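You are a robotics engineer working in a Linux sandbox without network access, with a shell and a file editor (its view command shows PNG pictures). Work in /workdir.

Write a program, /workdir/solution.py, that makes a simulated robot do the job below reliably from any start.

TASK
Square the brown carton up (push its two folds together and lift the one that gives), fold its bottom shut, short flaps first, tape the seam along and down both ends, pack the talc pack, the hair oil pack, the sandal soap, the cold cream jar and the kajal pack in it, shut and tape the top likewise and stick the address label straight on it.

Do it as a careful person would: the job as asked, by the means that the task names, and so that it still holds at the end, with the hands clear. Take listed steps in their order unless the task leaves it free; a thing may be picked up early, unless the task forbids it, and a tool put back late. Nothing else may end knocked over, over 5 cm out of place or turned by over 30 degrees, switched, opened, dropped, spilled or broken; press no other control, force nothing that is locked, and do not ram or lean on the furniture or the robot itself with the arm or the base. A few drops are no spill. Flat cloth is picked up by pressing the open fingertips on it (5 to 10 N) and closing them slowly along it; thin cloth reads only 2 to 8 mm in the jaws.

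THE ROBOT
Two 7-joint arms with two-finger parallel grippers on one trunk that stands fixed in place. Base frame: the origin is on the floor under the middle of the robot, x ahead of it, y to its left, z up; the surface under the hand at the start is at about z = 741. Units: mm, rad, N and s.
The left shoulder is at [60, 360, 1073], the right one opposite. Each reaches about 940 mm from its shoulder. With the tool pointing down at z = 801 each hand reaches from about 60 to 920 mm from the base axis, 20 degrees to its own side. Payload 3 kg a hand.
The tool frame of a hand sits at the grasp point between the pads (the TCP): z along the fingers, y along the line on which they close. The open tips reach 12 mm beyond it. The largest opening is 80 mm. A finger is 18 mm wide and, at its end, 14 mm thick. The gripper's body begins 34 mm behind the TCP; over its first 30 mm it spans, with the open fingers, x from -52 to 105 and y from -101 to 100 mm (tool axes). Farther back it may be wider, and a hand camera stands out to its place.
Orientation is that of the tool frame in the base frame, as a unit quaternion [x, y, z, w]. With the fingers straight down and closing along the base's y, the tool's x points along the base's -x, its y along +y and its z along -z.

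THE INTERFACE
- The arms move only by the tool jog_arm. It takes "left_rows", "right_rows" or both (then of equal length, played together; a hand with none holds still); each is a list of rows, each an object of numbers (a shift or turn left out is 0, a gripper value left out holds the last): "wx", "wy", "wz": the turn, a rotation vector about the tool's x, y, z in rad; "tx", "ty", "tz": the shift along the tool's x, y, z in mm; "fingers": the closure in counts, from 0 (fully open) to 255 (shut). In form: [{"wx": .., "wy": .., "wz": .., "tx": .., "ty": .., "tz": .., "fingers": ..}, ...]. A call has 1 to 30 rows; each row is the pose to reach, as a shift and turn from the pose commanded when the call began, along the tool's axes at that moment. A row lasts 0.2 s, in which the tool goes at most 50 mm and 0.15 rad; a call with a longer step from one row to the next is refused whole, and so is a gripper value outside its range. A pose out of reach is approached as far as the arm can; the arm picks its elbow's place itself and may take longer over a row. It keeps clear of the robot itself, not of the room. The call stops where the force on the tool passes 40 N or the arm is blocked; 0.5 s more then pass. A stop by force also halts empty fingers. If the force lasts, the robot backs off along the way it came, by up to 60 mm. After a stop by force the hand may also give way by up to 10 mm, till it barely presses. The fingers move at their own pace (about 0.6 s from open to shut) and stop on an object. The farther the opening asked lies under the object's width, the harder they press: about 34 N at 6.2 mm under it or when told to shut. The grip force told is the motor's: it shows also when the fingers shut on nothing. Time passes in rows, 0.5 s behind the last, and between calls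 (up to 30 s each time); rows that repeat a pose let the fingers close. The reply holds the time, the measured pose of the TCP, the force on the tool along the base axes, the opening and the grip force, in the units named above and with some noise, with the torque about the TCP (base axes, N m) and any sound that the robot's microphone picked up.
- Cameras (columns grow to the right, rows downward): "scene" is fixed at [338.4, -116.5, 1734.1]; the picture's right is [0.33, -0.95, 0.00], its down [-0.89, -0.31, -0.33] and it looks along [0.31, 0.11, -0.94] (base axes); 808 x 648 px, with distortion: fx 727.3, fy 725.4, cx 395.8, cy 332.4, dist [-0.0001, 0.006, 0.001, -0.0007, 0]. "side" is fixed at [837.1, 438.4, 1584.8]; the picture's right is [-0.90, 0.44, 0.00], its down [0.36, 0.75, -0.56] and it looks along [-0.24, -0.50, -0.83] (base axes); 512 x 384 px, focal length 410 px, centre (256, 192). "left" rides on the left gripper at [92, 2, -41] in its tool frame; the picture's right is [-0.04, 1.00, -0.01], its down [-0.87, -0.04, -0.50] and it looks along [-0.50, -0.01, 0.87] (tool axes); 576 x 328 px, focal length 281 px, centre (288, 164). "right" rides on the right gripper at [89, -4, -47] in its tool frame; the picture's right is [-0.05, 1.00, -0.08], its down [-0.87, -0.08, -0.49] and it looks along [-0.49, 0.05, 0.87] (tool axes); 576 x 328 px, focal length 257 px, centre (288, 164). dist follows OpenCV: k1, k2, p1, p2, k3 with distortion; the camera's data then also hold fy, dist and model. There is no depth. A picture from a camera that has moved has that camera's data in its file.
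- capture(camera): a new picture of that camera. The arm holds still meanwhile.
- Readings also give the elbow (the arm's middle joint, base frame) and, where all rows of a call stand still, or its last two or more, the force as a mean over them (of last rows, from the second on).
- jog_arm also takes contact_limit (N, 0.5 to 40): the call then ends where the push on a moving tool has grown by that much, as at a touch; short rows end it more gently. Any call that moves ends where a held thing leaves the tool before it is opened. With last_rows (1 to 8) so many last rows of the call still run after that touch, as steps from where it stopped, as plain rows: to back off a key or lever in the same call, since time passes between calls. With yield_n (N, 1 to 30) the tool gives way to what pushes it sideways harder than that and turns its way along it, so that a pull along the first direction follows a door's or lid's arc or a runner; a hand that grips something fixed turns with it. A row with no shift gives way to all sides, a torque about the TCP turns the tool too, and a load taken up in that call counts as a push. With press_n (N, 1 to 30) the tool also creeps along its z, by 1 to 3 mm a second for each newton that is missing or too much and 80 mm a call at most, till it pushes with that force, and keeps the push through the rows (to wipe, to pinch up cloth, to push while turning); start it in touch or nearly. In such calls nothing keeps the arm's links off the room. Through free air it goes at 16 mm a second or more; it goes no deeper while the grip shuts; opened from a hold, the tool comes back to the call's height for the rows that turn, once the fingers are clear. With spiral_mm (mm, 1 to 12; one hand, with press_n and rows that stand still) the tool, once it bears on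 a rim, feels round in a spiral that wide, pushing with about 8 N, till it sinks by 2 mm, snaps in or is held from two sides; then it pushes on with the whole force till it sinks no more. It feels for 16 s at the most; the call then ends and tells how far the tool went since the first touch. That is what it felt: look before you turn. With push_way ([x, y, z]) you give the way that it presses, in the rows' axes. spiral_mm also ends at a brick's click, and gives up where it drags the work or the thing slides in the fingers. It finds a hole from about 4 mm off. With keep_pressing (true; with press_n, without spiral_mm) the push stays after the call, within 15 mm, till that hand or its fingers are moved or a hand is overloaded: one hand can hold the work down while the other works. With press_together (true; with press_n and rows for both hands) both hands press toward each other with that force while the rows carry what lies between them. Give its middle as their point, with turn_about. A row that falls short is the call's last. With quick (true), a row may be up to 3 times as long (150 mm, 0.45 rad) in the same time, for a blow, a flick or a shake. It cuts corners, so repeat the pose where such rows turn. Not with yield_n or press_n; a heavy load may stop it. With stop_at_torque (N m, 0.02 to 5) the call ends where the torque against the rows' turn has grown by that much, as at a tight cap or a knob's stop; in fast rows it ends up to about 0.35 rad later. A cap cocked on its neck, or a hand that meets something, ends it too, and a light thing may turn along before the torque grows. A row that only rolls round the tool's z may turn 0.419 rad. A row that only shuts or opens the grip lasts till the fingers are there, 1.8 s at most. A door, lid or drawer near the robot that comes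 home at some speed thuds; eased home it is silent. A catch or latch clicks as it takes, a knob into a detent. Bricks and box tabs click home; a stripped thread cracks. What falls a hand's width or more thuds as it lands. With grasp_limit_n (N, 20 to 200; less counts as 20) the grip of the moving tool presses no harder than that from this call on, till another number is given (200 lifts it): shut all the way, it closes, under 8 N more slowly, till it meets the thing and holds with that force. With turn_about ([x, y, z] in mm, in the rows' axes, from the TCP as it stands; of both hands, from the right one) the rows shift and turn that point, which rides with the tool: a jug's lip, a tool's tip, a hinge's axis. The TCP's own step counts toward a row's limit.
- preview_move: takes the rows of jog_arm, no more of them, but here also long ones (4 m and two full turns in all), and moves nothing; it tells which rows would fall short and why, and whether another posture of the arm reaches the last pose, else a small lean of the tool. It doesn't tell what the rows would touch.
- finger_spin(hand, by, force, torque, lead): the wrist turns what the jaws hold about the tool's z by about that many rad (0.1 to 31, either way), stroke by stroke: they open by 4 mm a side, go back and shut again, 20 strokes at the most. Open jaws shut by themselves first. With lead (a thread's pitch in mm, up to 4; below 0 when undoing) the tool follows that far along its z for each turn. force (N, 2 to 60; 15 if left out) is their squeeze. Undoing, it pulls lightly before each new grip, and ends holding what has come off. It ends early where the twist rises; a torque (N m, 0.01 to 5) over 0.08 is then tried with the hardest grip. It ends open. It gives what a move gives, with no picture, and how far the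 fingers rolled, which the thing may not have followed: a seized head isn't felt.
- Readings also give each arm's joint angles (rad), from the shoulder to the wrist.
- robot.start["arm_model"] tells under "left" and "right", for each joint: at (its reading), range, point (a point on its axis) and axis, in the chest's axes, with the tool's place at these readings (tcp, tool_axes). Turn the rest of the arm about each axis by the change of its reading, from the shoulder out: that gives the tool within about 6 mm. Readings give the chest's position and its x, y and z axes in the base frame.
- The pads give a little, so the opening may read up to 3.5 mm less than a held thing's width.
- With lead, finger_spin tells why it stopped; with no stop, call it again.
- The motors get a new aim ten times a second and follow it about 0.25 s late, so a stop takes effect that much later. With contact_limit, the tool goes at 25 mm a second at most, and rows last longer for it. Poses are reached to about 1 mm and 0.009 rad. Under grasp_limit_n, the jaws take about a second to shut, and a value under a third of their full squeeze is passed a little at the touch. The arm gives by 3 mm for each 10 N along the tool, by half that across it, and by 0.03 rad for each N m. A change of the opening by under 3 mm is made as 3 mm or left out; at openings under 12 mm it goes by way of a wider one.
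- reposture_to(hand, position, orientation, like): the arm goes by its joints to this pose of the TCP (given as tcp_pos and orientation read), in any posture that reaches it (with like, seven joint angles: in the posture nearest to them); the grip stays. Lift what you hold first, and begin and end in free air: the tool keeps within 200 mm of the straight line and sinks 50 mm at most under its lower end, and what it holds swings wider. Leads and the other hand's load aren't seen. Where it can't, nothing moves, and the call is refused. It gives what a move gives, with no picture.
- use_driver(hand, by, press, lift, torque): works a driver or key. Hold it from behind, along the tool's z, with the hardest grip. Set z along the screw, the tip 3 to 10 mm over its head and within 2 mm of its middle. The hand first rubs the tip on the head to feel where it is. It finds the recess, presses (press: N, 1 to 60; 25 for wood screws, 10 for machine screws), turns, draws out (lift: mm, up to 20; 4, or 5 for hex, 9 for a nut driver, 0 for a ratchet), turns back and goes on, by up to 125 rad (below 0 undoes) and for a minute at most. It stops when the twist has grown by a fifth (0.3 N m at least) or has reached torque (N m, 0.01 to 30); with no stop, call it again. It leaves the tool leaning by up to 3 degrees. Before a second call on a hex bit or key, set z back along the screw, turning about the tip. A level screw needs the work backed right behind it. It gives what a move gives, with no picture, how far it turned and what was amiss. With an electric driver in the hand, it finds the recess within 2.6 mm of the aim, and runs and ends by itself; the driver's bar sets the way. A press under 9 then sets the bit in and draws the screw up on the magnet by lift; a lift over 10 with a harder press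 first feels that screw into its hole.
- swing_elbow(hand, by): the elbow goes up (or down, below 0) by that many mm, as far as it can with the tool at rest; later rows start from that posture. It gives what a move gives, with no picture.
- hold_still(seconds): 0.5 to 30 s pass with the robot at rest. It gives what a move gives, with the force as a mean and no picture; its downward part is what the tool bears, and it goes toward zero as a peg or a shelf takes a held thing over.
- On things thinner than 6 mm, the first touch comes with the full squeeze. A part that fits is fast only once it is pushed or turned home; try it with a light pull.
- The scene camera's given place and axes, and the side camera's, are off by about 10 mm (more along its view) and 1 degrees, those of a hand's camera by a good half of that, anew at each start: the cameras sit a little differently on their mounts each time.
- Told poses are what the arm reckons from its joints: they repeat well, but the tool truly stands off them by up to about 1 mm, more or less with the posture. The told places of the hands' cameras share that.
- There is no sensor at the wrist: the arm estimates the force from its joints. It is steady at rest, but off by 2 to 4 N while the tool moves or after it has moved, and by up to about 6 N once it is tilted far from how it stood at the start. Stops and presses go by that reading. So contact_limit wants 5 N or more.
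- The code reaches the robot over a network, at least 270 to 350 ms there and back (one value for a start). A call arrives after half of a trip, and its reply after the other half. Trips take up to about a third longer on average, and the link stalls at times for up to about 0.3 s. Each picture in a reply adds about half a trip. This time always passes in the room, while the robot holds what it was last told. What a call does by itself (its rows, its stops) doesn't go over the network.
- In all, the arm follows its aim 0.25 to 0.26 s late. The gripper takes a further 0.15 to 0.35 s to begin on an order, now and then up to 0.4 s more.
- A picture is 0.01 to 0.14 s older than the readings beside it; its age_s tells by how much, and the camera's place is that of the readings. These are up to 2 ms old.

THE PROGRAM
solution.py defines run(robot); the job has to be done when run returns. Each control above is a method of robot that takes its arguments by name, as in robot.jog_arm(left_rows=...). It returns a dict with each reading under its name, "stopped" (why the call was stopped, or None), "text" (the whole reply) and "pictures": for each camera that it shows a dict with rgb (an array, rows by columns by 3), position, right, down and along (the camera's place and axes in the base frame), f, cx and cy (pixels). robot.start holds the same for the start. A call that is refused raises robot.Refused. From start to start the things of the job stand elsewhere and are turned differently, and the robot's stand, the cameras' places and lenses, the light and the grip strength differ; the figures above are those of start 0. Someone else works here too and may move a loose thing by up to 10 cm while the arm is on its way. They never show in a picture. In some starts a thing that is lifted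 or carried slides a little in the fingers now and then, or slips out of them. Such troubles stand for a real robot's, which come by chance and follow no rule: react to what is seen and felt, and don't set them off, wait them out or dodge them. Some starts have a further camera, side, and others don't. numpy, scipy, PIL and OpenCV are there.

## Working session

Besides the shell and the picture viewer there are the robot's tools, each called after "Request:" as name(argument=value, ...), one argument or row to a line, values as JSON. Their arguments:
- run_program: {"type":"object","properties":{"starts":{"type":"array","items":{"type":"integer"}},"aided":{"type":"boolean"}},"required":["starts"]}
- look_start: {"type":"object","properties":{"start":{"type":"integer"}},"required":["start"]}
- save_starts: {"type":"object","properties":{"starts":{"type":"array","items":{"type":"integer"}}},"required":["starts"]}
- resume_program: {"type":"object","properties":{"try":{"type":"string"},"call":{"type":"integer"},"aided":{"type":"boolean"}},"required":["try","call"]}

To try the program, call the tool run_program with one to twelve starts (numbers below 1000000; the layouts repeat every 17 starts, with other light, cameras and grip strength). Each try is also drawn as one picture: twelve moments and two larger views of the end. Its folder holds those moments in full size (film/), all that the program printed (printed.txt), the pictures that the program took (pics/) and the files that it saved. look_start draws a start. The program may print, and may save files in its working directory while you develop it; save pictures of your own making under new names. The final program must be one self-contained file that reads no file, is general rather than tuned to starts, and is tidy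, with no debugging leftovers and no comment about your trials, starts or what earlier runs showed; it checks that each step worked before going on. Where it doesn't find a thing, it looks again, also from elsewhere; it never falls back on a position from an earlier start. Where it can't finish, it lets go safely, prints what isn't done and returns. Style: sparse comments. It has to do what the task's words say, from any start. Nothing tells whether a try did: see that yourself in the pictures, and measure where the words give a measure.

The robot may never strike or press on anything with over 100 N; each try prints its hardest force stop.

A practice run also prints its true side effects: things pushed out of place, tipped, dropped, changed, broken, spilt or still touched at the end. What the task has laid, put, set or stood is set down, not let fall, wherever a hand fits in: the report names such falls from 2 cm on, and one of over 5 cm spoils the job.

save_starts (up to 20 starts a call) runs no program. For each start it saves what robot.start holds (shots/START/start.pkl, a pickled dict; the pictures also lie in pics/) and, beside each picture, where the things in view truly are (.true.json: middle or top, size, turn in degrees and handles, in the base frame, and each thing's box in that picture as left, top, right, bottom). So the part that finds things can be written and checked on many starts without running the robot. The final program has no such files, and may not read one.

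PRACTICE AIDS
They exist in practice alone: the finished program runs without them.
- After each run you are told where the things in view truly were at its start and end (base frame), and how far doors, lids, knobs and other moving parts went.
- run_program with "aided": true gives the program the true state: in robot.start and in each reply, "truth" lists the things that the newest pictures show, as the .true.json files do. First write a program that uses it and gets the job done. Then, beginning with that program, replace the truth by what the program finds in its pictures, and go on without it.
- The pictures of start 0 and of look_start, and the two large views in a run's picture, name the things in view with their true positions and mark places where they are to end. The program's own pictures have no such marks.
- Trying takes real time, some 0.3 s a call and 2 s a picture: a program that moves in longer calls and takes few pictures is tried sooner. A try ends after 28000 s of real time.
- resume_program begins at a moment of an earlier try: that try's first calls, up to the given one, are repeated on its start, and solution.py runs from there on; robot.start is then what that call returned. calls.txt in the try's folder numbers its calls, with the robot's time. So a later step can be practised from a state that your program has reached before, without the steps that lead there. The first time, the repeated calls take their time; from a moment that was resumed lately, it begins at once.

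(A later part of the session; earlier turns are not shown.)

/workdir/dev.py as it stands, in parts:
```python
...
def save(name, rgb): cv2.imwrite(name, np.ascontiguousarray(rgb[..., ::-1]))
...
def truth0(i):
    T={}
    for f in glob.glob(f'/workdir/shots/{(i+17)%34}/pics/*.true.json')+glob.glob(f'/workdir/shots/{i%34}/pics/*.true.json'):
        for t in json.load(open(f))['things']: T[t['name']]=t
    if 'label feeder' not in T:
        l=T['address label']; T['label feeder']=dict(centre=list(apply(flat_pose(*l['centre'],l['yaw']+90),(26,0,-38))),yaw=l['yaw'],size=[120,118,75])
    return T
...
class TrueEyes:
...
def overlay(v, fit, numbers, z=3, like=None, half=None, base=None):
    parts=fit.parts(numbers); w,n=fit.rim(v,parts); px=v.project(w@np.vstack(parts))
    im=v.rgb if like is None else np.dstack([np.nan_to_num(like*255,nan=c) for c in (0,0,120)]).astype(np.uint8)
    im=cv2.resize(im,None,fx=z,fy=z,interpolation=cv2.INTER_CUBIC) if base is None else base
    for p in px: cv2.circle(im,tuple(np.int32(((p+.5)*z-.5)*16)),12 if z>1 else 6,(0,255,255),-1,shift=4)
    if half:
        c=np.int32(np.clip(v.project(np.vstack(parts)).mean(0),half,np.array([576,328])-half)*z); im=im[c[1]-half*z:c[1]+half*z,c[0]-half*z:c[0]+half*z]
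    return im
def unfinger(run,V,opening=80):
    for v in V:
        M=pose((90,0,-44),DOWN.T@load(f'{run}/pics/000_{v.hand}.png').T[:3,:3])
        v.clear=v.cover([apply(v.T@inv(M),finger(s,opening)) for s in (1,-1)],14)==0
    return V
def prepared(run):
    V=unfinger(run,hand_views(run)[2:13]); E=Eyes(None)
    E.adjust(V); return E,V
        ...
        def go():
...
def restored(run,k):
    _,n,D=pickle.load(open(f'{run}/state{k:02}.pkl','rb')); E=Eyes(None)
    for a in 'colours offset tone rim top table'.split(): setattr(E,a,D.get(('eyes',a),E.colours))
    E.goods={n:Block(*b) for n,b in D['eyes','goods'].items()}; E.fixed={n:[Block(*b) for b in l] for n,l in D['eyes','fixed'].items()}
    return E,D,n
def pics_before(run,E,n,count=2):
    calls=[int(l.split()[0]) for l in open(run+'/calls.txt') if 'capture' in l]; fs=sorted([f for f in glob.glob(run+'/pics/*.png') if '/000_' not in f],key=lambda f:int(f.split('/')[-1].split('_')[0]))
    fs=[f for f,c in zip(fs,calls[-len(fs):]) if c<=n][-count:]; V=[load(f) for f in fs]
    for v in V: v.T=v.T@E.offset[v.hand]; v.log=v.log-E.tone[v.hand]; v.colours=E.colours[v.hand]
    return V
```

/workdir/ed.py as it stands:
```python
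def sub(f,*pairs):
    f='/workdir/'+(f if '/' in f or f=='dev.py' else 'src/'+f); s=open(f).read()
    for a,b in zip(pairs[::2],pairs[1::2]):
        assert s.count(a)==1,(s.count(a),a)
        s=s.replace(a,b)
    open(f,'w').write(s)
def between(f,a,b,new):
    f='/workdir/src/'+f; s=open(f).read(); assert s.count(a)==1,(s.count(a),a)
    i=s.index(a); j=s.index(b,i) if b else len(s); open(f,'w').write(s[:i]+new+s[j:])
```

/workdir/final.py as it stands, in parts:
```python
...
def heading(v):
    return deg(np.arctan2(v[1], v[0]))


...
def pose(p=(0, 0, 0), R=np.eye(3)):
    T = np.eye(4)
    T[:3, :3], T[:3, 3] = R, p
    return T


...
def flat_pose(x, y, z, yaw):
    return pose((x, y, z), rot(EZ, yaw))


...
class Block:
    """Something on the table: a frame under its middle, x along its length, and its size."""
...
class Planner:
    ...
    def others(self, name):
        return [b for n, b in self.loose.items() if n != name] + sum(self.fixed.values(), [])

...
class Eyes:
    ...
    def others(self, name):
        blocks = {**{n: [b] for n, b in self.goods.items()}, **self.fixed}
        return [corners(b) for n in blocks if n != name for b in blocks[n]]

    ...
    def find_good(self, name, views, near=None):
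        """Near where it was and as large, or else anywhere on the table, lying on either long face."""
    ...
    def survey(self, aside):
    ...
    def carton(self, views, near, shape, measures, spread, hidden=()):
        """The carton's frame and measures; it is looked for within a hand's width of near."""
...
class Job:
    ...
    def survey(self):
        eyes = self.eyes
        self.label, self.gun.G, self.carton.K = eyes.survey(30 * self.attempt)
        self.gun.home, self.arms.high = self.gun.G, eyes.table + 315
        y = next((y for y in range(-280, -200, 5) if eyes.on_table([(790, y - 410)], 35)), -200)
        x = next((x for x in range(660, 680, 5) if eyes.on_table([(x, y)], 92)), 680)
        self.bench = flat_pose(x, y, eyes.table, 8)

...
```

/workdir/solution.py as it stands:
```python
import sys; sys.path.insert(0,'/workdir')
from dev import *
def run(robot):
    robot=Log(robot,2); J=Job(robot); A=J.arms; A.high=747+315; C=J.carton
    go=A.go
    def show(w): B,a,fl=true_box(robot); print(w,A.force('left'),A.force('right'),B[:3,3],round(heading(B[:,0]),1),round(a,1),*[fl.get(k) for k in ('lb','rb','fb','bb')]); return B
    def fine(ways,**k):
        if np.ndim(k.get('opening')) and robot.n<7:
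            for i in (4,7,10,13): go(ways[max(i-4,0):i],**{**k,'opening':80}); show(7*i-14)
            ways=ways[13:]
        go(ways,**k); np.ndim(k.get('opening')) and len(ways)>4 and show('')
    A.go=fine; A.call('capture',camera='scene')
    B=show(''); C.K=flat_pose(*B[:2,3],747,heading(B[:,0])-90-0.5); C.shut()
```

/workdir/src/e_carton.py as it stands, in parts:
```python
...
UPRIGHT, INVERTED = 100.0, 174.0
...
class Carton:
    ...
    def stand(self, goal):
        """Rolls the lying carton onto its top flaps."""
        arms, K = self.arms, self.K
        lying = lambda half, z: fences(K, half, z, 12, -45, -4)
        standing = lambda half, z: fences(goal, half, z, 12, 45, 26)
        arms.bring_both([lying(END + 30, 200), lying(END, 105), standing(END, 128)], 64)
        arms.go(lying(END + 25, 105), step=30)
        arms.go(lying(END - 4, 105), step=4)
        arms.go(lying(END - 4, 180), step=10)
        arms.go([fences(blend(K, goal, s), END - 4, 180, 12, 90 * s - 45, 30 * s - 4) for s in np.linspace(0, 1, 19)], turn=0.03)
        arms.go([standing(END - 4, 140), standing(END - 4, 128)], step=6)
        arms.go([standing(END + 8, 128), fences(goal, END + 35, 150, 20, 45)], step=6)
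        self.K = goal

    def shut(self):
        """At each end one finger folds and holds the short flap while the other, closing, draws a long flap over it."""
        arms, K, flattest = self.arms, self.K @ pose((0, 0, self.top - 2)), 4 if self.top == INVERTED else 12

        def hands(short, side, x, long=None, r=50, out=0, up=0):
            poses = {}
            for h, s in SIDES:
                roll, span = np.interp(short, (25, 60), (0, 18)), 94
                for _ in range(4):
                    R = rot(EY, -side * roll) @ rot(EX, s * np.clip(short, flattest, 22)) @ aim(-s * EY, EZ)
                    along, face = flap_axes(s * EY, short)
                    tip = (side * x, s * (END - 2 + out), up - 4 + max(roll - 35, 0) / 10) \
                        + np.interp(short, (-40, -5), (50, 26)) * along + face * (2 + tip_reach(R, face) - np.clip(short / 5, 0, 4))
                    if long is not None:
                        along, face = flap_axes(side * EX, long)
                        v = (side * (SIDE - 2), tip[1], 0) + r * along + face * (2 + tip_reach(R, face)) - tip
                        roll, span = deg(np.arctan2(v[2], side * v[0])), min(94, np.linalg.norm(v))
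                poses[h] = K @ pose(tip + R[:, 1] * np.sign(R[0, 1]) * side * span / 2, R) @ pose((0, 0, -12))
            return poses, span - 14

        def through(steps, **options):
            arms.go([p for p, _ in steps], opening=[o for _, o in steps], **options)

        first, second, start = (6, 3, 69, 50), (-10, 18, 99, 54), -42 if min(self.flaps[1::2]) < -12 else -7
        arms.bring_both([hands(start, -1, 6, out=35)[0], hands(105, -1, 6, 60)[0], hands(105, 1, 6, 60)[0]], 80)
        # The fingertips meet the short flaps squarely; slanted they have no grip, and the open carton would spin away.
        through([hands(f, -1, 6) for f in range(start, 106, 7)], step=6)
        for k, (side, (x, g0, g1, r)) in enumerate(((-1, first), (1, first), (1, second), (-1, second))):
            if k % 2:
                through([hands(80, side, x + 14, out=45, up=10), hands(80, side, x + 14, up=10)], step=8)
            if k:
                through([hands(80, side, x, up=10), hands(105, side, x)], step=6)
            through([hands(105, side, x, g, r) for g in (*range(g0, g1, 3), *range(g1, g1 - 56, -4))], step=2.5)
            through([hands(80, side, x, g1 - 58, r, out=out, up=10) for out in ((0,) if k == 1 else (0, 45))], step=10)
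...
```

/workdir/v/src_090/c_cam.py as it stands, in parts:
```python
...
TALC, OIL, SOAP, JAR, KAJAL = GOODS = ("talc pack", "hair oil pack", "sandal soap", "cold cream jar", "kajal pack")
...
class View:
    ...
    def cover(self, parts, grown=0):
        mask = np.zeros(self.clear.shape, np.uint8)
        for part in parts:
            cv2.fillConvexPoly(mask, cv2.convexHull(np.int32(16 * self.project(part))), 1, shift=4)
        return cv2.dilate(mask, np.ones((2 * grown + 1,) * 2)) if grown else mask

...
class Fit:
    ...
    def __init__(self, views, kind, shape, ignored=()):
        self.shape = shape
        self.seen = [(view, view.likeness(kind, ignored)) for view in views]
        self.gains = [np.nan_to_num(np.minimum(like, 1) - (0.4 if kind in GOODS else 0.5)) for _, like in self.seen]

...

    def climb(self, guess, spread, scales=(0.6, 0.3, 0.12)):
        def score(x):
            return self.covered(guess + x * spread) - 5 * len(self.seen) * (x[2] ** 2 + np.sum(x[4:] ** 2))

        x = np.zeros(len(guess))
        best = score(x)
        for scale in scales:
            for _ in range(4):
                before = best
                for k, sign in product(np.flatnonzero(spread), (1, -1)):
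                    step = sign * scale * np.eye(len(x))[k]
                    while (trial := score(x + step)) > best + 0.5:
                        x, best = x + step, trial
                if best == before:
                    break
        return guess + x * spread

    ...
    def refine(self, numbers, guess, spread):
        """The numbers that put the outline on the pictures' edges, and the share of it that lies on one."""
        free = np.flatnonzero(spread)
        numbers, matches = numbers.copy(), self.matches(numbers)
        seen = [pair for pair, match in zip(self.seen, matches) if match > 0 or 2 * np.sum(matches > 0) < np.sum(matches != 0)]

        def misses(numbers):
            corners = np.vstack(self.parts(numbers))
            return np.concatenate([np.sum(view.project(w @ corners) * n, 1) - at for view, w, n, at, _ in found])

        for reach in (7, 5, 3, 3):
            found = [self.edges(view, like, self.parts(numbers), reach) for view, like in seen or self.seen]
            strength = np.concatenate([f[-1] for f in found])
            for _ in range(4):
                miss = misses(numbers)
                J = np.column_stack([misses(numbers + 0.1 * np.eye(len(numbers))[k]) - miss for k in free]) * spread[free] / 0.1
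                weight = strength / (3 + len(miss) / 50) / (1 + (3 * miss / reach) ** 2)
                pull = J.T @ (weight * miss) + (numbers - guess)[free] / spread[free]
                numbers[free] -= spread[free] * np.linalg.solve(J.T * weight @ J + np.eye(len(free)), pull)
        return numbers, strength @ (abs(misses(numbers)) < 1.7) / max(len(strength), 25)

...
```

Request:
resume_program(
  try="092_start309",
  call=134,
  aided=true,
)

```text
start 309: the program ran to its end; ended at 399 s after 29 calls; force stops 0; side effects: none; picture: runs/099_start309/film.png
truly, at the start (base frame, mm): brown carton middle [694.0, -178.0, 748.0], turned -99.0 degrees; talc pack middle [885.0, -43.0, 761.0], turned 102.0 degrees; brown carton inside top [652.0, -172.0, 825.0], turned -99.0 degrees; hair oil pack middle [642.0, 95.0, 764.0], turned -75.0 degrees; sandal soap middle [745.0, 52.0, 760.0], turned 32.0 degrees; cold cream jar middle [572.0, 109.0, 763.0], turned -142.0 degrees; kajal pack middle [554.0, -25.0, 756.0], turned -102.0 degrees; address label middle [851.0, 180.0, 822.0], turned -93.0 degrees; brown carton back bottom flap middle [586.0, -313.0, 757.0], turned to 0.0 degrees (shut 90.0, open 0.0); brown carton front bottom flap middle [609.0, -165.0, 748.0], turned to 0.0 degrees (shut 90.0, open 0.0); brown carton back wall middle [671.0, -326.0, 757.0], turned to 178.0 degrees (shut 90.0, open 0.0); brown carton left bottom flap middle [618.0, -131.0, 755.0], turned to 0.0 degrees (shut 90.0, open 0.0); brown carton left wall middle [699.0, -144.0, 755.0], turned to 2.0 degrees (shut 90.0, open 0.0); brown carton back top flap middle [756.0, -340.0, 757.0], turned to 0.0 degrees (shut 90.0, open 0.0); brown carton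 front top flap middle [779.0, -192.0, 748.0], turned to 0.0 degrees (shut 90.0, open 0.0); brown carton left top flap middle [781.0, -156.0, 755.0], turned to 0.0 degrees (shut 90.0, open 0.0)
truly, at the end (base frame, mm): brown carton middle [579.0, -292.0, 871.0], turned -82.0 degrees; talc pack middle [556.0, 200.0, 761.0], turned 0.0 degrees; brown carton inside top [655.0, -282.0, 913.0], turned -82.0 degrees; hair oil pack middle [642.0, 95.0, 764.0], turned -75.0 degrees; sandal soap middle [745.0, 52.0, 760.0], turned 32.0 degrees; cold cream jar middle [572.0, 109.0, 763.0], turned -142.0 degrees; kajal pack middle [560.0, 0.0, 756.0], turned -180.0 degrees; address label middle [851.0, 180.0, 822.0], turned -93.0 degrees; brown carton right bottom flap middle [667.0, -357.0, 916.0], turned to 88.2 degrees (shut 90.0, open 0.0); brown carton left bottom flap middle [644.0, -211.0, 916.0], turned to 88.2 degrees (shut 90.0, open 0.0); brown carton right wall middle [671.0, -395.0, 871.0], turned to 88.2 degrees (shut 90.0, open 0.0); brown carton left wall middle [640.0, -173.0, 871.0], turned to 88.2 degrees (shut 90.0, open 0.0); brown carton back bottom flap middle [704.0, -279.0, 945.0], turned to 46.4 degrees (shut 90.0, open 0.0); brown carton front bottom flap middle [606.0, -288.0, 945.0], turned to 46.6 degrees (shut 90.0, open 0.0); brown carton back wall middle [732.0, -275.0, 871.0], turned to 91.8 degrees (shut 90.0, open 0.0); brown carton right top flap middle [671.0, -395.0, 788.0], turned to -0.0 degrees (shut 90.0, open 0.0)
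truly, parts that move: brown carton back bottom flap turns from 90 (shut) to 0 (open) degrees: 0 at the start, 0 to 87.5 on the way, 46.4 at the end; brown carton front bottom flap turns from 90 (shut) to 0 (open) degrees: 0 at the start, 0 to 87.9 on the way, 46.6 at the end; brown carton back wall turns from 90 (shut) to 0 (open) degrees: 178 at the start, 90.2 to 178 on the way, 91.8 at the end; brown carton left bottom flap turns from 90 (shut) to 0 (open) degrees: 0 at the start, 0 to 100.6 on the way, 88.2 at the end; brown carton left wall turns from 90 (shut) to 0 (open) degrees: 2 at the start, 2 to 89.8 on the way, 88.2 at the end; brown carton back top flap turns from 90 (shut) to 0 (open) degrees: 0 at the start, 0 to 0 on the way, 0 at the end; brown carton front top flap turns from 90 (shut) to 0 (open) degrees: 0 at the start, 0 to 0 on the way, 0 at the end; brown carton left top flap turns from 90 (shut) to 0 (open) degrees: 0 at the start, 0 to 0 on the way, 0 at the end
 [-0.4  0.4 -0.3] [-0.6  1.8  1.3] [ 657.9 -281.   870.9] 97.8 89.3 0 0 0 0
14 [-1.8  7.8 -2.2] [ 0.  -4.5  0.5] [ 658.2 -281.3  870.8] 97.8 87.5 12 12 0 0
35 [-2.7  9.3  1.8] [ 0.6 -7.7  5. ] [ 658.8 -281.5  870.7] 97.8 87.5 22 22 0 0
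56 [-2.8 14.7  7.4] [ -1.6 -11.4   9.1] [ 658.3 -281.5  870.7] 97.9 87.5 27 30 0 0
77 [-2.3 13.4  9.3] [-2.7 -9.7 11.7] [ 658.2 -281.5  870.7] 97.8 87.5 51 54 0 0
 [-1.7  3.4  7.3] [-2.3  1.  13.4] [ 662.2 -281.1  870.7] 97.8 87.5 97 97 28 0
 [1.  0.5 6.8] [-1.1  1.1 13.6] [ 659.1 -282.6  870.9] 97.8 88.3 98 98 26 30
 [-2.   0.6  6.5] [-0.9  1.  16.2] [ 660.8 -282.1  870.8] 97.5 89.2 98 97 26 46
 [-0.2  1.5  5.5] [-3.4  2.3 14.2] [ 658.  -283.6  870.8] 97.8 88.3 99 97 46 43
 [-2.7  2.   3.8] [-1.1  3.1  7.6] [ 656.2 -283.7  870.8] 97.9 88.1 90 90 88 88
```

```bash
cd /workdir && python3 - <<'E'
from ed import *
sub('e_carton.py','np.interp(short, (25, 60), (0, 18)), 94','18, 94','np.clip(short, flattest, 22)','np.clip(short + 8, flattest, 22)','4 if self.top == INVERTED else 12','8 if self.top == INVERTED else 22',
'np.interp(short, (-40, -5), (50, 26))','np.interp(short, (-40, 0, 22, 45, 80), (50, 62, 62, 37, 26))',
'# The fingertips meet the short flaps squarely; slanted they have no grip, and the open carton would spin away.','# The fingertips meet the short flaps high up and squarely; a harder or slanted push would skew the open carton.')
sub('./solution.py',"-90-0.5","-90-1.5")
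E
```

```text
(no output)
```

Request:
resume_program(
  try="092_start309",
  call=134,
  aided=true,
)

```text
start 309: the program ran to its end; ended at 401 s after 29 calls; force stops 0; side effects: none; picture: runs/100_start309/film.png
truly, at the start (base frame, mm): brown carton middle [694.0, -178.0, 748.0], turned -99.0 degrees; talc pack middle [885.0, -43.0, 761.0], turned 102.0 degrees; brown carton inside top [652.0, -172.0, 825.0], turned -99.0 degrees; hair oil pack middle [642.0, 95.0, 764.0], turned -75.0 degrees; sandal soap middle [745.0, 52.0, 760.0], turned 32.0 degrees; cold cream jar middle [572.0, 109.0, 763.0], turned -142.0 degrees; kajal pack middle [554.0, -25.0, 756.0], turned -102.0 degrees; address label middle [851.0, 180.0, 822.0], turned -93.0 degrees; brown carton back bottom flap middle [586.0, -313.0, 757.0], turned to 0.0 degrees (shut 90.0, open 0.0); brown carton front bottom flap middle [609.0, -165.0, 748.0], turned to 0.0 degrees (shut 90.0, open 0.0); brown carton back wall middle [671.0, -326.0, 757.0], turned to 178.0 degrees (shut 90.0, open 0.0); brown carton left bottom flap middle [618.0, -131.0, 755.0], turned to 0.0 degrees (shut 90.0, open 0.0); brown carton left wall middle [699.0, -144.0, 755.0], turned to 2.0 degrees (shut 90.0, open 0.0); brown carton back top flap middle [756.0, -340.0, 757.0], turned to 0.0 degrees (shut 90.0, open 0.0); brown carton front top flap middle [779.0, -192.0, 748.0], turned to 0.0 degrees (shut 90.0, open 0.0); brown carton left top flap middle [781.0, -156.0, 755.0], turned to 0.0 degrees (shut 90.0, open 0.0)
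truly, at the end (base frame, mm): brown carton middle [698.0, -270.0, 871.0], turned -101.0 degrees; talc pack middle [556.0, 200.0, 761.0], turned 0.0 degrees; brown carton inside top [773.0, -286.0, 912.0], turned -101.0 degrees; hair oil pack middle [642.0, 95.0, 764.0], turned -75.0 degrees; sandal soap middle [745.0, 52.0, 760.0], turned 32.0 degrees; cold cream jar middle [572.0, 109.0, 763.0], turned -142.0 degrees; kajal pack middle [560.0, 0.0, 756.0], turned -180.0 degrees; address label middle [851.0, 180.0, 822.0], turned -93.0 degrees; brown carton right bottom flap middle [758.0, -370.0, 938.0], turned to 53.1 degrees (shut 90.0, open 0.0); brown carton right wall middle [750.0, -400.0, 870.0], turned to 86.2 degrees (shut 90.0, open 0.0); brown carton front bottom flap middle [698.0, -270.0, 957.0], turned to -1.0 degrees (shut 90.0, open 0.0); brown carton left bottom flap middle [790.0, -199.0, 948.0], turned to 30.2 degrees (shut 90.0, open 0.0); brown carton left wall middle [795.0, -181.0, 870.0], turned to 86.2 degrees (shut 90.0, open 0.0); brown carton back bottom flap middle [849.0, -311.0, 956.0], turned to -4.0 degrees (shut 90.0, open 0.0); brown carton right top flap middle [750.0, -399.0, 788.0], turned to 0.5 degrees (shut 90.0, open 0.0); brown carton back wall middle [846.0, -310.0, 870.0], turned to 93.8 degrees (shut 90.0, open 0.0)
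truly, parts that move: brown carton back bottom flap turns from 90 (shut) to 0 (open) degrees: 0 at the start, -13.8 to 0 on the way, -4 at the end; brown carton front bottom flap turns from 90 (shut) to 0 (open) degrees: 0 at the start, -5.5 to 7.5 on the way, -1 at the end; brown carton back wall turns from 90 (shut) to 0 (open) degrees: 178 at the start, 90.7 to 178 on the way, 93.8 at the end; brown carton left bottom flap turns from 90 (shut) to 0 (open) degrees: 0 at the start, 0 to 57 on the way, 30.2 at the end; brown carton left wall turns from 90 (shut) to 0 (open) degrees: 2 at the start, 2 to 92.5 on the way, 86.2 at the end; brown carton back top flap turns from 90 (shut) to 0 (open) degrees: 0 at the start, 0 to 0 on the way, 0 at the end; brown carton front top flap turns from 90 (shut) to 0 (open) degrees: 0 at the start, -12.6 to 2.4 on the way, 1.1 at the end; brown carton left top flap turns from 90 (shut) to 0 (open) degrees: 0 at the start, -0.1 to 0.4 on the way, -0.1 at the end
 [-0.4  0.4 -0.3] [-0.6  1.8  1.3] [ 657.9 -281.   870.9] 97.8 89.3 0 0 0 0
14 [-0.4  3.6 -1.4] [-2.1 -1.3  1.7] [ 658.7 -280.8  871. ] 97.7 84.7 14 13 0 0
35 [-4.2  6.3 12.8] [-0.2  1.3 10. ] [ 656.  -282.5  870.9] 99.0 82.7 25 34 -1 -2
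56 [-6.1  8.8 31.6] [-2.1  1.6 18.1] [ 657.6 -282.2  870.9] 99.1 82.7 27 46 -1 -4
77 [-7.2  7.1 29.6] [-1.   4.8 24. ] [ 659.3 -282.2  870.6] 99.1 82.8 35 55 -2 -7
 [-2.6  2.6 13. ] [-0.2 -2.  11.9] [ 709.1 -285.   868. ] 100.5 91.7 57 94 -4 -1
 [-2.6  4.9 10.7] [-2.8 -0.9 -1.1] [ 746.1 -281.4  873.8] 114.8 82.4 33 56 -2 -7
 [-3.8  4.6 -0.5] [-1.9  0.2  1.2] [ 741.1 -297.6  878.4] 100.1 85.2 30 61 -1 -4
 [-2.4  1.3 -1.3] [-2.6  1.7 -0.6] [ 777.2 -276.2  870.4] 88.0 84.0 30 53 -1 None
 [-1.7 -0.6  1. ] [-2.5  1.2  5. ] [ 773.2 -289.5  870.4] 78.4 86.9 30 79 -2 -4
```

```bash
cd /workdir && python3 - <<'E'
from ed import *
sub('e_carton.py','np.clip(short + 8, flattest, 22)','22','arms, K, flattest = ','arms, K = ',', 8 if self.top == INVERTED else 22','',
'(-40, 0, 22, 45, 80), (50, 62, 62, 37, 26)','(-40, 0, 7, 42, 80), (50, 50, 46, 44, 26)',
'        # The fingertips meet the short flaps high up and squarely; a harder or slanted push would skew the open carton.\n','')
E
```

```text
(no output)
```

Request:
resume_program(
  try="092_start309",
  call=134,
  aided=true,
)

```text
start 309: the program crashed; ended at 395 s after 28 calls; force stops 1, the hardest at 48 N; side effects: parcel back bottom is still touched; parcel front bottom is still touched; picture: runs/101_start309/film.png
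truly, at the start (base frame, mm): brown carton middle [694.0, -178.0, 748.0], turned -99.0 degrees; talc pack middle [885.0, -43.0, 761.0], turned 102.0 degrees; brown carton inside top [652.0, -172.0, 825.0], turned -99.0 degrees; hair oil pack middle [642.0, 95.0, 764.0], turned -75.0 degrees; sandal soap middle [745.0, 52.0, 760.0], turned 32.0 degrees; cold cream jar middle [572.0, 109.0, 763.0], turned -142.0 degrees; kajal pack middle [554.0, -25.0, 756.0], turned -102.0 degrees; address label middle [851.0, 180.0, 822.0], turned -93.0 degrees; brown carton back bottom flap middle [586.0, -313.0, 757.0], turned to 0.0 degrees (shut 90.0, open 0.0); brown carton front bottom flap middle [609.0, -165.0, 748.0], turned to 0.0 degrees (shut 90.0, open 0.0); brown carton back wall middle [671.0, -326.0, 757.0], turned to 178.0 degrees (shut 90.0, open 0.0); brown carton left bottom flap middle [618.0, -131.0, 755.0], turned to 0.0 degrees (shut 90.0, open 0.0); brown carton left wall middle [699.0, -144.0, 755.0], turned to 2.0 degrees (shut 90.0, open 0.0); brown carton back top flap middle [756.0, -340.0, 757.0], turned to 0.0 degrees (shut 90.0, open 0.0); brown carton front top flap middle [779.0, -192.0, 748.0], turned to 0.0 degrees (shut 90.0, open 0.0); brown carton left top flap middle [781.0, -156.0, 755.0], turned to 0.0 degrees (shut 90.0, open 0.0)
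truly, at the end (base frame, mm): brown carton middle [611.0, -327.0, 872.0], turned -29.0 degrees; talc pack middle [556.0, 200.0, 761.0], turned 0.0 degrees; brown carton inside top [648.0, -260.0, 913.0], turned -29.0 degrees; hair oil pack middle [642.0, 95.0, 764.0], turned -75.0 degrees; sandal soap middle [745.0, 52.0, 760.0], turned 32.0 degrees; cold cream jar middle [572.0, 109.0, 763.0], turned -142.0 degrees; kajal pack middle [560.0, 0.0, 756.0], turned -180.0 degrees; address label middle [851.0, 180.0, 822.0], turned -93.0 degrees; brown carton back bottom flap middle [699.0, -197.0, 956.0], turned to -3.7 degrees (shut 90.0, open 0.0); brown carton front bottom flap middle [610.0, -329.0, 958.0], turned to -4.3 degrees (shut 90.0, open 0.0); brown carton right bottom flap middle [727.0, -300.0, 938.0], turned to 53.6 degrees (shut 90.0, open 0.0); brown carton left bottom flap middle [583.0, -227.0, 936.0], turned to 56.1 degrees (shut 90.0, open 0.0); brown carton back wall middle [698.0, -200.0, 870.0], turned to 95.6 degrees (shut 90.0, open 0.0); brown carton right wall middle [752.0, -318.0, 871.0], turned to 84.4 degrees (shut 90.0, open 0.0); brown carton left wall middle [556.0, -210.0, 871.0], turned to 84.4 degrees (shut 90.0, open 0.0); brown carton front top flap middle [611.0, -327.0, 785.0], turned to 1.4 degrees (shut 90.0, open 0.0)
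truly, parts that move: brown carton back bottom flap turns from 90 (shut) to 0 (open) degrees: 0 at the start, -16.5 to 11.4 on the way, -3.7 at the end; brown carton front bottom flap turns from 90 (shut) to 0 (open) degrees: 0 at the start, -18.4 to 5.2 on the way, -4.3 at the end; brown carton back wall turns from 90 (shut) to 0 (open) degrees: 178 at the start, 88.4 to 178 on the way, 95.6 at the end; brown carton left bottom flap turns from 90 (shut) to 0 (open) degrees: 0 at the start, 0 to 96.3 on the way, 56.1 at the end; brown carton left wall turns from 90 (shut) to 0 (open) degrees: 2 at the start, 2 to 92.5 on the way, 84.4 at the end; brown carton back top flap turns from 90 (shut) to 0 (open) degrees: 0 at the start, 0 to 0 on the way, 0 at the end; brown carton front top flap turns from 90 (shut) to 0 (open) degrees: 0 at the start, -17.8 to 2 on the way, 1.4 at the end; brown carton left top flap turns from 90 (shut) to 0 (open) degrees: 0 at the start, -0.8 to 0 on the way, -0.8 at the end
 [-0.4  0.4 -0.3] [-0.6  1.8  1.3] [ 657.9 -281.   870.9] 97.8 89.3 0 0 0 0
14 [-1.2  4.9 -0.3] [-0.4 -2.8  1.5] [ 659.8 -280.5  870.7] 101.5 82.4 12 12 1 0
35 [-2.6  9.8  4.5] [ 0.5 -5.3  4.7] [ 665.  -283.5  870.9] 101.5 81.6 23 30 -1 -2
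56 [-1.7  8.  16.3] [-2.5  0.1 16.6] [ 665.5 -284.   870.9] 101.2 82.2 33 49 -2 -6
77 [-0.3  2.9 21.9] [-5.1  7.3 26.4] [ 666.2 -284.   870.8] 101.1 82.2 41 59 -4 -9
 [-4.2  5.3 14.1] [ 3.4 -1.5  8. ] [ 714.3 -286.   867.5] 98.1 92.4 51 93 0 -1
 [-2.3  9.2  8. ] [-4.8 -4.1  2.2] [ 690.9 -278.8  870.4] 143.8 87.4 93 67 2 1
 [-2.8 15.3  9.7] [ -0.6 -10.3  -2.4] [ 671.6 -280.3  875.6] 142.8 87.9 96 78 -2 4
 [-3.3 10.7 -0.9] [-1.  -7.7 -1.6] [ 668.9 -276.5  877.5] 160.1 76.7 59 54 -18 -16
Traceback (most recent call last):
  File "solution.py", line 13, in run
    B=show(''); C.K=flat_pose(*B[:2,3],747,heading(B[:,0])-90-1.5); C.shut()
                                                                    ~~~~~~^^
  File "/workdir/src/e_carton.py", line 171, in shut
    arms.go([straddle(68, 60 * cos(g) + 17) for g in angles], opening=[min(80, 158 - 120 * sin(g)) for g in angles], step=5)
    ~~~~~~~^^^^^^^^^^^^^^^^^^^^^^^^^^^^^^^^^^^^^^^^^^^^^^^^^^^^^^^^^^^^^^^^^^^^^^^^^^^^^^^^^^^^^^^^^^^^^^^^^^^^^^^^^^^^^^^^^
  File "solution.py", line 11, in fine
    go(ways,**k); np.ndim(k.get('opening')) and len(ways)>4 and show('')
    ~~^^^^^^^^^^
  File "/workdir/src/b_arms.py", line 117, in go
    raise Failed("a move was stopped: " + why)
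dev.Failed: a move was stopped: stopped in row 14 (left hand): the force on the tool passed its limit at 48 N (the readings are from after the stop); the commanded pose is now the measured one
```

```bash
cd /workdir && python3 - <<'E'
from ed import *
sub('./solution.py',"-90-1.5","-90+3","ways=ways[13:]","go(ways[13:],**{**k,'opening':80}); show(105); raise SystemExit")
E
```

```text
(no output)
```

Request:
resume_program(
  try="092_start309",
  call=134,
  aided=true,
)

```text
start 309: the program ran to its end; ended at 321 s after 9 calls; force stops 0; side effects: parcel left bottom is still touched; parcel right bottom is still touched; parcel front bottom is still touched; picture: runs/102_start309/film.png
truly, at the start (base frame, mm): brown carton middle [694.0, -178.0, 748.0], turned -99.0 degrees; talc pack middle [885.0, -43.0, 761.0], turned 102.0 degrees; brown carton inside top [652.0, -172.0, 825.0], turned -99.0 degrees; hair oil pack middle [642.0, 95.0, 764.0], turned -75.0 degrees; sandal soap middle [745.0, 52.0, 760.0], turned 32.0 degrees; cold cream jar middle [572.0, 109.0, 763.0], turned -142.0 degrees; kajal pack middle [554.0, -25.0, 756.0], turned -102.0 degrees; address label middle [851.0, 180.0, 822.0], turned -93.0 degrees; brown carton back bottom flap middle [586.0, -313.0, 757.0], turned to 0.0 degrees (shut 90.0, open 0.0); brown carton front bottom flap middle [609.0, -165.0, 748.0], turned to 0.0 degrees (shut 90.0, open 0.0); brown carton back wall middle [671.0, -326.0, 757.0], turned to 178.0 degrees (shut 90.0, open 0.0); brown carton left bottom flap middle [618.0, -131.0, 755.0], turned to 0.0 degrees (shut 90.0, open 0.0); brown carton left wall middle [699.0, -144.0, 755.0], turned to 2.0 degrees (shut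 90.0, open 0.0); brown carton back top flap middle [756.0, -340.0, 757.0], turned to 0.0 degrees (shut 90.0, open 0.0); brown carton front top flap middle [779.0, -192.0, 748.0], turned to 0.0 degrees (shut 90.0, open 0.0); brown carton left top flap middle [781.0, -156.0, 755.0], turned to 0.0 degrees (shut 90.0, open 0.0)
truly, at the end (base frame, mm): brown carton middle [580.0, -291.0, 871.0], turned -82.0 degrees; talc pack middle [556.0, 200.0, 761.0], turned 0.0 degrees; brown carton inside top [656.0, -280.0, 913.0], turned -82.0 degrees; hair oil pack middle [642.0, 95.0, 764.0], turned -75.0 degrees; sandal soap middle [745.0, 52.0, 760.0], turned 32.0 degrees; cold cream jar middle [572.0, 109.0, 763.0], turned -142.0 degrees; kajal pack middle [560.0, 0.0, 756.0], turned -180.0 degrees; address label middle [851.0, 180.0, 822.0], turned -93.0 degrees; brown carton right bottom flap middle [667.0, -355.0, 908.0], turned to 100.5 degrees (shut 90.0, open 0.0); brown carton left bottom flap middle [645.0, -208.0, 912.0], turned to 94.5 degrees (shut 90.0, open 0.0); brown carton right wall middle [672.0, -392.0, 871.0], turned to 89.0 degrees (shut 90.0, open 0.0); brown carton left wall middle [641.0, -171.0, 871.0], turned to 89.0 degrees (shut 90.0, open 0.0); brown carton front bottom flap middle [581.0, -291.0, 957.0], turned to 1.6 degrees (shut 90.0, open 0.0); brown carton back bottom flap middle [733.0, -272.0, 957.0], turned to 0.0 degrees (shut 90.0, open 0.0); brown carton right top flap middle [672.0, -392.0, 788.0], turned to -0.0 degrees (shut 90.0, open 0.0); brown carton left top flap middle [641.0, -171.0, 788.0], turned to 0.0 degrees (shut 90.0, open 0.0)
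truly, parts that move: brown carton back bottom flap turns from 90 (shut) to 0 (open) degrees: 0 at the start, 0 to 0 on the way, 0 at the end; brown carton front bottom flap turns from 90 (shut) to 0 (open) degrees: 0 at the start, 0 to 1.6 on the way, 1.6 at the end; brown carton back wall turns from 90 (shut) to 0 (open) degrees: 178 at the start, 90.7 to 178 on the way, 91 at the end; brown carton left bottom flap turns from 90 (shut) to 0 (open) degrees: 0 at the start, 0 to 94.5 on the way, 94.5 at the end; brown carton left wall turns from 90 (shut) to 0 (open) degrees: 2 at the start, 2 to 89.3 on the way, 89 at the end; brown carton back top flap turns from 90 (shut) to 0 (open) degrees: 0 at the start, 0 to 0 on the way, 0 at the end; brown carton front top flap turns from 90 (shut) to 0 (open) degrees: 0 at the start, 0 to 0 on the way, 0 at the end; brown carton left top flap turns from 90 (shut) to 0 (open) degrees: 0 at the start, 0 to 0 on the way, 0 at the end
 [-0.4  0.4 -0.3] [-0.6  1.8  1.3] [ 657.9 -281.   870.9] 97.8 89.3 0 0 0 0
14 [-1.6  4.4  0.9] [-0.2 -1.1  2.4] [ 657.  -281.5  870.7] 98.2 89.0 13 14 0 0
35 [-1.8  6.5  3.6] [-1.1 -3.5  6.8] [ 657.  -281.3  870.8] 98.2 89.0 31 32 1 0
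56 [0.3 1.6 9.3] [-3.5  3.4  8.7] [ 656.5 -281.4  870.8] 98.0 89.0 50 56 1 0
77 [-0.7 -2.1  9. ] [-4.1  6.1  9.5] [ 656.5 -281.3  870.9] 98.1 89.0 66 76 2 0
105 [-1.7 -4.4  4.4] [-2.   4.2  9.4] [ 656.4 -281.5  870.7] 98.0 89.0 94 100 2 0
```

```bash
cd /workdir && python3 - <<'E'
from ed import *
sub('e_carton.py','''            poses = {}
            for h, s in SIDES:
                roll, span = 18, 94
''','''            # The first push is a little off centre, against the way in which the untaped walls tend to fold.
            poses, offset = {}, np.interp(short, (42, 77), (9, 0)) * (self.top == INVERTED)
            for h, s in SIDES:
                roll, span = 18, 94
''','tip = (side * x, s *','tip = (side * x - offset * (s > 0), s *')
E
cat > exp/quals.py <<'E'
import re,glob,collections,sys,numpy as np
Q=collections.defaultdict(list)
for f in sum([glob.glob(f'runs/{r}_*/log.txt') for r in sys.argv[1:]],[]):
    for l in open(f):
        m=re.match(r'== (\d+) ',l)
        if m: step=int(m.group(1))
        m=re.search(r'\[(\d+)\] see ([a-z ]+) .* q(\d+) (e\((.*?)\))?',l)
        if m:
            w=m.group(2); e=[abs(float(x)) for x in m.group(5).split()] if m.group(5) else [0,0,0]
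            Q[w+(f' s{step}' if w=='carton' else ' s0'*(step==0))].append((int(m.group(3)),max(e[:2]),e[2],f.split('start')[1][:-8]+':'+m.group(1)))
for k,v in sorted(Q.items()):
    print(k,len(v),'q',*[x[0] for x in sorted(v)[:4]],min(v)[3],'| mm',*[x[1] for x in sorted(v,key=lambda x:-x[1])[:3]],max(v,key=lambda x:x[1])[3],'| deg',*sorted([x[2] for x in v])[::-1][:2])
E
python3 exp/quals.py 090 091
```

```text
address label 14 q 78 80 82 83 196:619 | mm 1.0 0.9 0.8 187:561 | deg 0.5 0.4
address label s0 18 q 78 84 85 86 189:33 | mm 1.4 1.1 0.8 189:33 | deg 0.6 0.6
carton s10 18 q 86 87 92 94 188:372 | mm 3.6 3.1 3.1 189:336 | deg 0.8 0.6
carton s11 16 q 87 90 95 96 197:400 | mm 2.9 1.6 1.6 196:377 | deg 0.7 0.5
carton s12 15 q 81 81 81 86 197:425 | mm 2.8 2.4 2.0 196:399 | deg 0.5 0.4
carton s13 17 q 75 76 78 82 191:451 | mm 2.8 2.7 2.6 196:416 | deg 0.4 0.2
carton s14 16 q 84 89 96 99 198:475 | mm 2.6 2.3 2.0 196:450 | deg 0.3 0.3
carton s15 43 q 81 82 84 87 203:487 | mm 2.9 2.8 2.7 196:469 | deg 0.5 0.5
carton s16 14 q 68 86 93 93 189:530 | mm 1.7 1.1 1.0 196:514 | deg 0.3 0.2
carton s17 29 q 69 75 77 77 189:543 | mm 2.8 2.3 2.1 203:611 | deg 0.6 0.5
carton s18 28 q 66 72 73 74 189:633 | mm 3.2 2.8 1.8 196:626 | deg 0.8 0.6
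carton s2 16 q 84 86 87 88 196:135 | mm 1.7 1.5 1.3 189:87 | deg 0.5 0.3
carton s3 16 q 86 86 86 86 187:95 | mm 1.4 1.2 1.0 196:151 | deg 0.7 0.5
carton s4 16 q 75 83 85 88 189:134 | mm 2.2 1.6 1.6 189:134 | deg 0.5 0.4
carton s5 34 q 70 77 79 82 189:148 | mm 2.4 2.2 2.0 189:148 | deg 1.2 1.2
carton s6 32 q 72 75 82 83 194:236 | mm 2.3 1.8 1.7 189:236 | deg 0.6 0.5
carton s7 16 q 84 84 84 88 196:322 | mm 2.2 1.9 1.7 203:276 | deg 0.4 0.3
carton s8 16 q 77 79 81 82 189:284 | mm 1.9 1.4 1.3 203:289 | deg 0.7 0.5
carton s9 16 q 79 79 80 81 189:297 | mm 2.2 1.7 1.1 203:302 | deg 0.4 0.4
cold cream jar 29 q 0 77 83 94 198:424 | mm 222.3 2.5 1.8 198:424 | deg 0.0 0.0
cold cream jar s0 18 q 93 93 94 94 202:32 | mm 1.4 1.3 1.3 201:33 | deg 0.0 0.0
flat carton 56 q 88 89 89 90 196:112 | mm 2.7 2.5 2.4 188:54 | deg 0.7 0.6
flat carton s0 18 q 89 90 90 91 203:33 | mm 1.9 1.7 1.5 196:32 | deg 0.5 0.5
hair oil pack 31 q 0 82 82 88 202:378 | mm 156.4 1.6 1.4 202:378 | deg 15.8 0.7
hair oil pack s0 18 q 85 88 91 93 193:33 | mm 1.7 1.0 1.0 201:33 | deg 0.6 0.5
kajal pack 43 q 0 0 43 54 195:442 | mm 113.9 9.6 7.6 198:545 | deg 8.8 5.1
kajal pack s0 18 q 58 68 87 87 192:33 | mm 2.0 1.9 1.9 202:32 | deg 0.7 0.7
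label on the carton 14 q 80 90 91 100 196:639 | mm 2.4 2.0 1.9 188:706 | deg 0.6 0.5
sandal soap 40 q 80 92 97 98 201:425 | mm 2.5 1.7 1.7 196:391 | deg 0.8 0.8
sandal soap s0 18 q 89 89 90 95 191:33 | mm 2.6 1.3 1.3 201:33 | deg 0.9 0.8
talc pack 49 q 90 96 97 99 188:377 | mm 3.3 3.1 3.0 196:70 | deg 0.9 0.7
talc pack s0 18 q 96 96 96 97 202:32 | mm 2.3 1.7 1.6 189:33 | deg 0.5 0.4
tape gun 85 q 74 81 82 82 203:35 | mm 3.3 3.3 3.2 197:37 | deg 1.0 0.9
tape gun s0 18 q 69 76 87 88 203:33 | mm 1.1 1.1 0.5 198:33 | deg 0.8 0.8
```

```bash
cd /workdir && grep "see kajal" runs/09[01]_*/log.txt | sed 's/runs.//; s/_start/ /; s/.log.txt: */ /; s/see kajal pack//' | awk '{for(i=1;i<=NF;i++) if($i ~ /^q/ && substr($i,2)+0<78) print}' ; cat > exp/surveys.py <<'E'
import sys; sys.path.insert(0,'/workdir')
from dev import *
for run in sys.argv[1:]:
    E,V=prepared(run); acc=E.accept; T=truth0(int(run.split('start')[1])); o=[]
    def accept(w,fits,least):
        n,q=max(fits,key=lambda f:f[1]); e=''
        if w in GOODS: e='/%.0f'%np.linalg.norm(n[:2]-T[w]['centre'][:2]); r=[f[1] for f in fits if np.linalg.norm(f[0][:2]-n[:2])>25]; e+='(%.0f)'%(100*max(r+[0]))
        o.append(f'{w.split()[-2][:2]}{100*q:.0f}{e}'); return acc(w,fits,0)
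    E.accept=accept; E.look_round=lambda a=0:V; E.adjust=lambda v:None
    E.survey(0); print(run.split('start')[1],*o,flush=True)
E
python3 - <<'E'
from ed import *
sub('c_cam.py','''        numbers, matches = numbers.copy(), self.matches(numbers)
        seen = [pair for pair, match in zip(self.seen, matches) if match > 0 or 2 * np.sum(matches > 0) < np.sum(matches != 0)]
''','''        numbers, seen = numbers.copy(), self.telling(numbers)
''','''    def climb(self''','''    def telling(self, numbers):
        """The pictures with the least glare on the thing, unless most speak against it."""
        matches, parts = self.matches(numbers), self.parts(numbers)
        shares = matches / [np.isfinite(like[view.cover(parts) > 0]).sum() + 200 for view, like in self.seen]
        doubted = 2 * np.sum(matches > 0) < np.sum(matches != 0)
        return [pair for pair, share in zip(self.seen, shares) if doubted or share > self.choosy * shares.max()] or self.seen

    def climb(self''','seen or self.seen]','seen]','''        self.shape = shape
''','''        self.shape, self.choosy = shape, 0.7 * (kind == KAJAL)
''')
E
python3 exp/surveys.py runs/093_start309 runs/092_start309 runs/090_start192 runs/090_start202 runs/090_start196 runs/092_start319
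```

```text
090 192 [33]  610 246 86 [82 26 20] q58 e(-0.6 -1.9 0.3)
090 195 [442]  741 -31 118 [79 22 19] q0 e(0.7 5.6 1.1)
090 198 [545]  743 -56 76 [88 24 20] q0 e(34.8 -113.9 -3.8)
090 201 [487]  621 196 86 [90 28 20] q61 e(1.5 -2.1 -0.6)
090 202 [32]  661 -152 78 [81 25 19] q68 e(-0.6 -2.0 -0.6)
090 203 [443]  560 137 15 [82 23 19] q69 e(-9.6 1.9 -0.0)
090 203 [447]  554 135 15 [82 23 19] q75 e(-3.6 1.8 0.1)
091 188 [347]  582 22 22 [83 24 19] q63 e(-0.4 -0.7 0.8)
091 194 [430]  648 29 6 [83 24 18] q76 e(0.5 -0.4 -0.2)
091 198 [463]  735 51 75 [88 27 20] q68 e(0.1 1.8 -0.7)
091 198 [498]  742 53 -150 [88 23 20] q54 e(-0.1 -4.2 5.1)
091 198 [508]  744 50 34 [87 24 21] q43 e(0.4 -7.6 8.8)
309 ad99 ta84 ta100/1(1) oi92/1(0) sa98/1(7) cr98/0(8) ka69/1(51) fl93
309 ad99 ta83 ta100/1(1) oi92/1(1) sa96/1(14) cr98/0(0) ka69/1(47) fl93
192 ad99 ta91 ta100/1(2) oi88/0(0) sa89/0(17) cr98/1(0) ka71/1(18) fl92
202 ad99 ta93 ta96/0(12) oi97/0(0) sa100/0(11) cr93/0(4) ka70/3(36) fl92
196 ad94 ta88 ta96/2(7) oi99/1(0) sa96/1(1) cr99/2(7) ka97/1(1) fl94
319 ad82 ta94 ta95/1(4) oi95/1(0) sa98/1(13) cr97/0(0) ka99/1(8) fl92
```

```bash
cd /workdir && cat > exp/kaj.py <<'E'
import sys; sys.path.insert(0,'/workdir')
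from dev import *
def cases(runs):
    for run in runs:
        for l in open(run+'/log.txt'):
            m=re.match(r'== (\d+) ',l)
            if m: step=int(m.group(1))
            m=re.search(r'\[(\d+)\] see kajal pack (\S+) (\S+) (\S+) \[(.*?)\] q(\d+) e\((.*?)\)',l)
            if m and step and int(m.group(6))>20:
                E,D,_=restored(run,step); v=pics_before(run,E,int(m.group(1)),1)[0]; unfinger(run,[v],40)
                e=[float(x) for x in m.group(7).split()]; T=flat_pose(float(m.group(2)),float(m.group(3)),E.table,float(m.group(4)))@inv(flat_pose(e[0],e[1],0,e[2]))
                yield run[5:8]+'_'+run.split('start')[1]+':'+m.group(1),E,v,T,np.array(truth0(int(run.split('start')[1]))[KAJAL]['size'],float)
if __name__=='__main__':
    ims=[]; allq=[]
    for tag,E,v,T,size in cases(sorted(sum([glob.glob(f'runs/{r}_*') for r in sys.argv[1:]],[]))):
        fit=Fit([v],KAJAL,pack_shape,E.others(KAJAL)); got=[]; acc=E.accept
        E.accept=lambda w,fits,least:(got.append(max(fits,key=lambda f:f[1])),acc(w,fits,0))[1]
        E.find_good(KAJAL,[v],Block(T@pose((1.5,1.5,0)),size)); n,q=got[0]; o=inv(T)@flat_pose(*n[:4]); allq.append((q,*abs(o[:2,3])))
        if q<0.75 or abs(o[:2,3]).max()>2.5:
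            print(tag,round(q*100),o[:2,3],round(heading(o[:,0]),1),n[4:]); ims.append(np.vstack([overlay(v,fit,n,2,l,45) for l in (None,fit.seen[0][1]/2.01)]))
    print(len(allq),np.mean(allq,0)*(100,1,1)); save('v/a.png',np.hstack(ims[:8]))
E
python3 exp/kaj.py 090 091
```

```text
090_192:443 78 [ 0.4 -3.1] 0.1 [83.2 27.1 20. ]
090_196:442 96 [-2.9 -1.4] -0.6 [82.2 23.6 18.9]
090_201:487 93 [ 2.  -3.1] 0.2 [90. 29. 21.]
090_202:48 66 [-1.1 -1.9] -0.8 [82.2 25.  18.9]
090_203:443 95 [-21.1   1.6] 0.1 [83.2 23.1 19.1]
090_203:447 75 [-3.4  2. ] 0.2 [82.  23.2 19. ]
091_188:347 65 [-1.  -0.8] 0.3 [84.  23.9 20. ]
091_197:105 64 [ 1.7 -3.3] -0.1 [84.  24.5 19.9]
091_197:110 74 [ 1.3 -5.3] 0.9 [84.  24.3 19.8]
091_198:498 99 [ 0.1 -7.1] -0.6 [88.5 25.1 20.9]
091_198:508 40 [ 0.5 -7.5] 9.4 [88.8 25.3 21. ]
41 [89.3  1.4  1.5]
```

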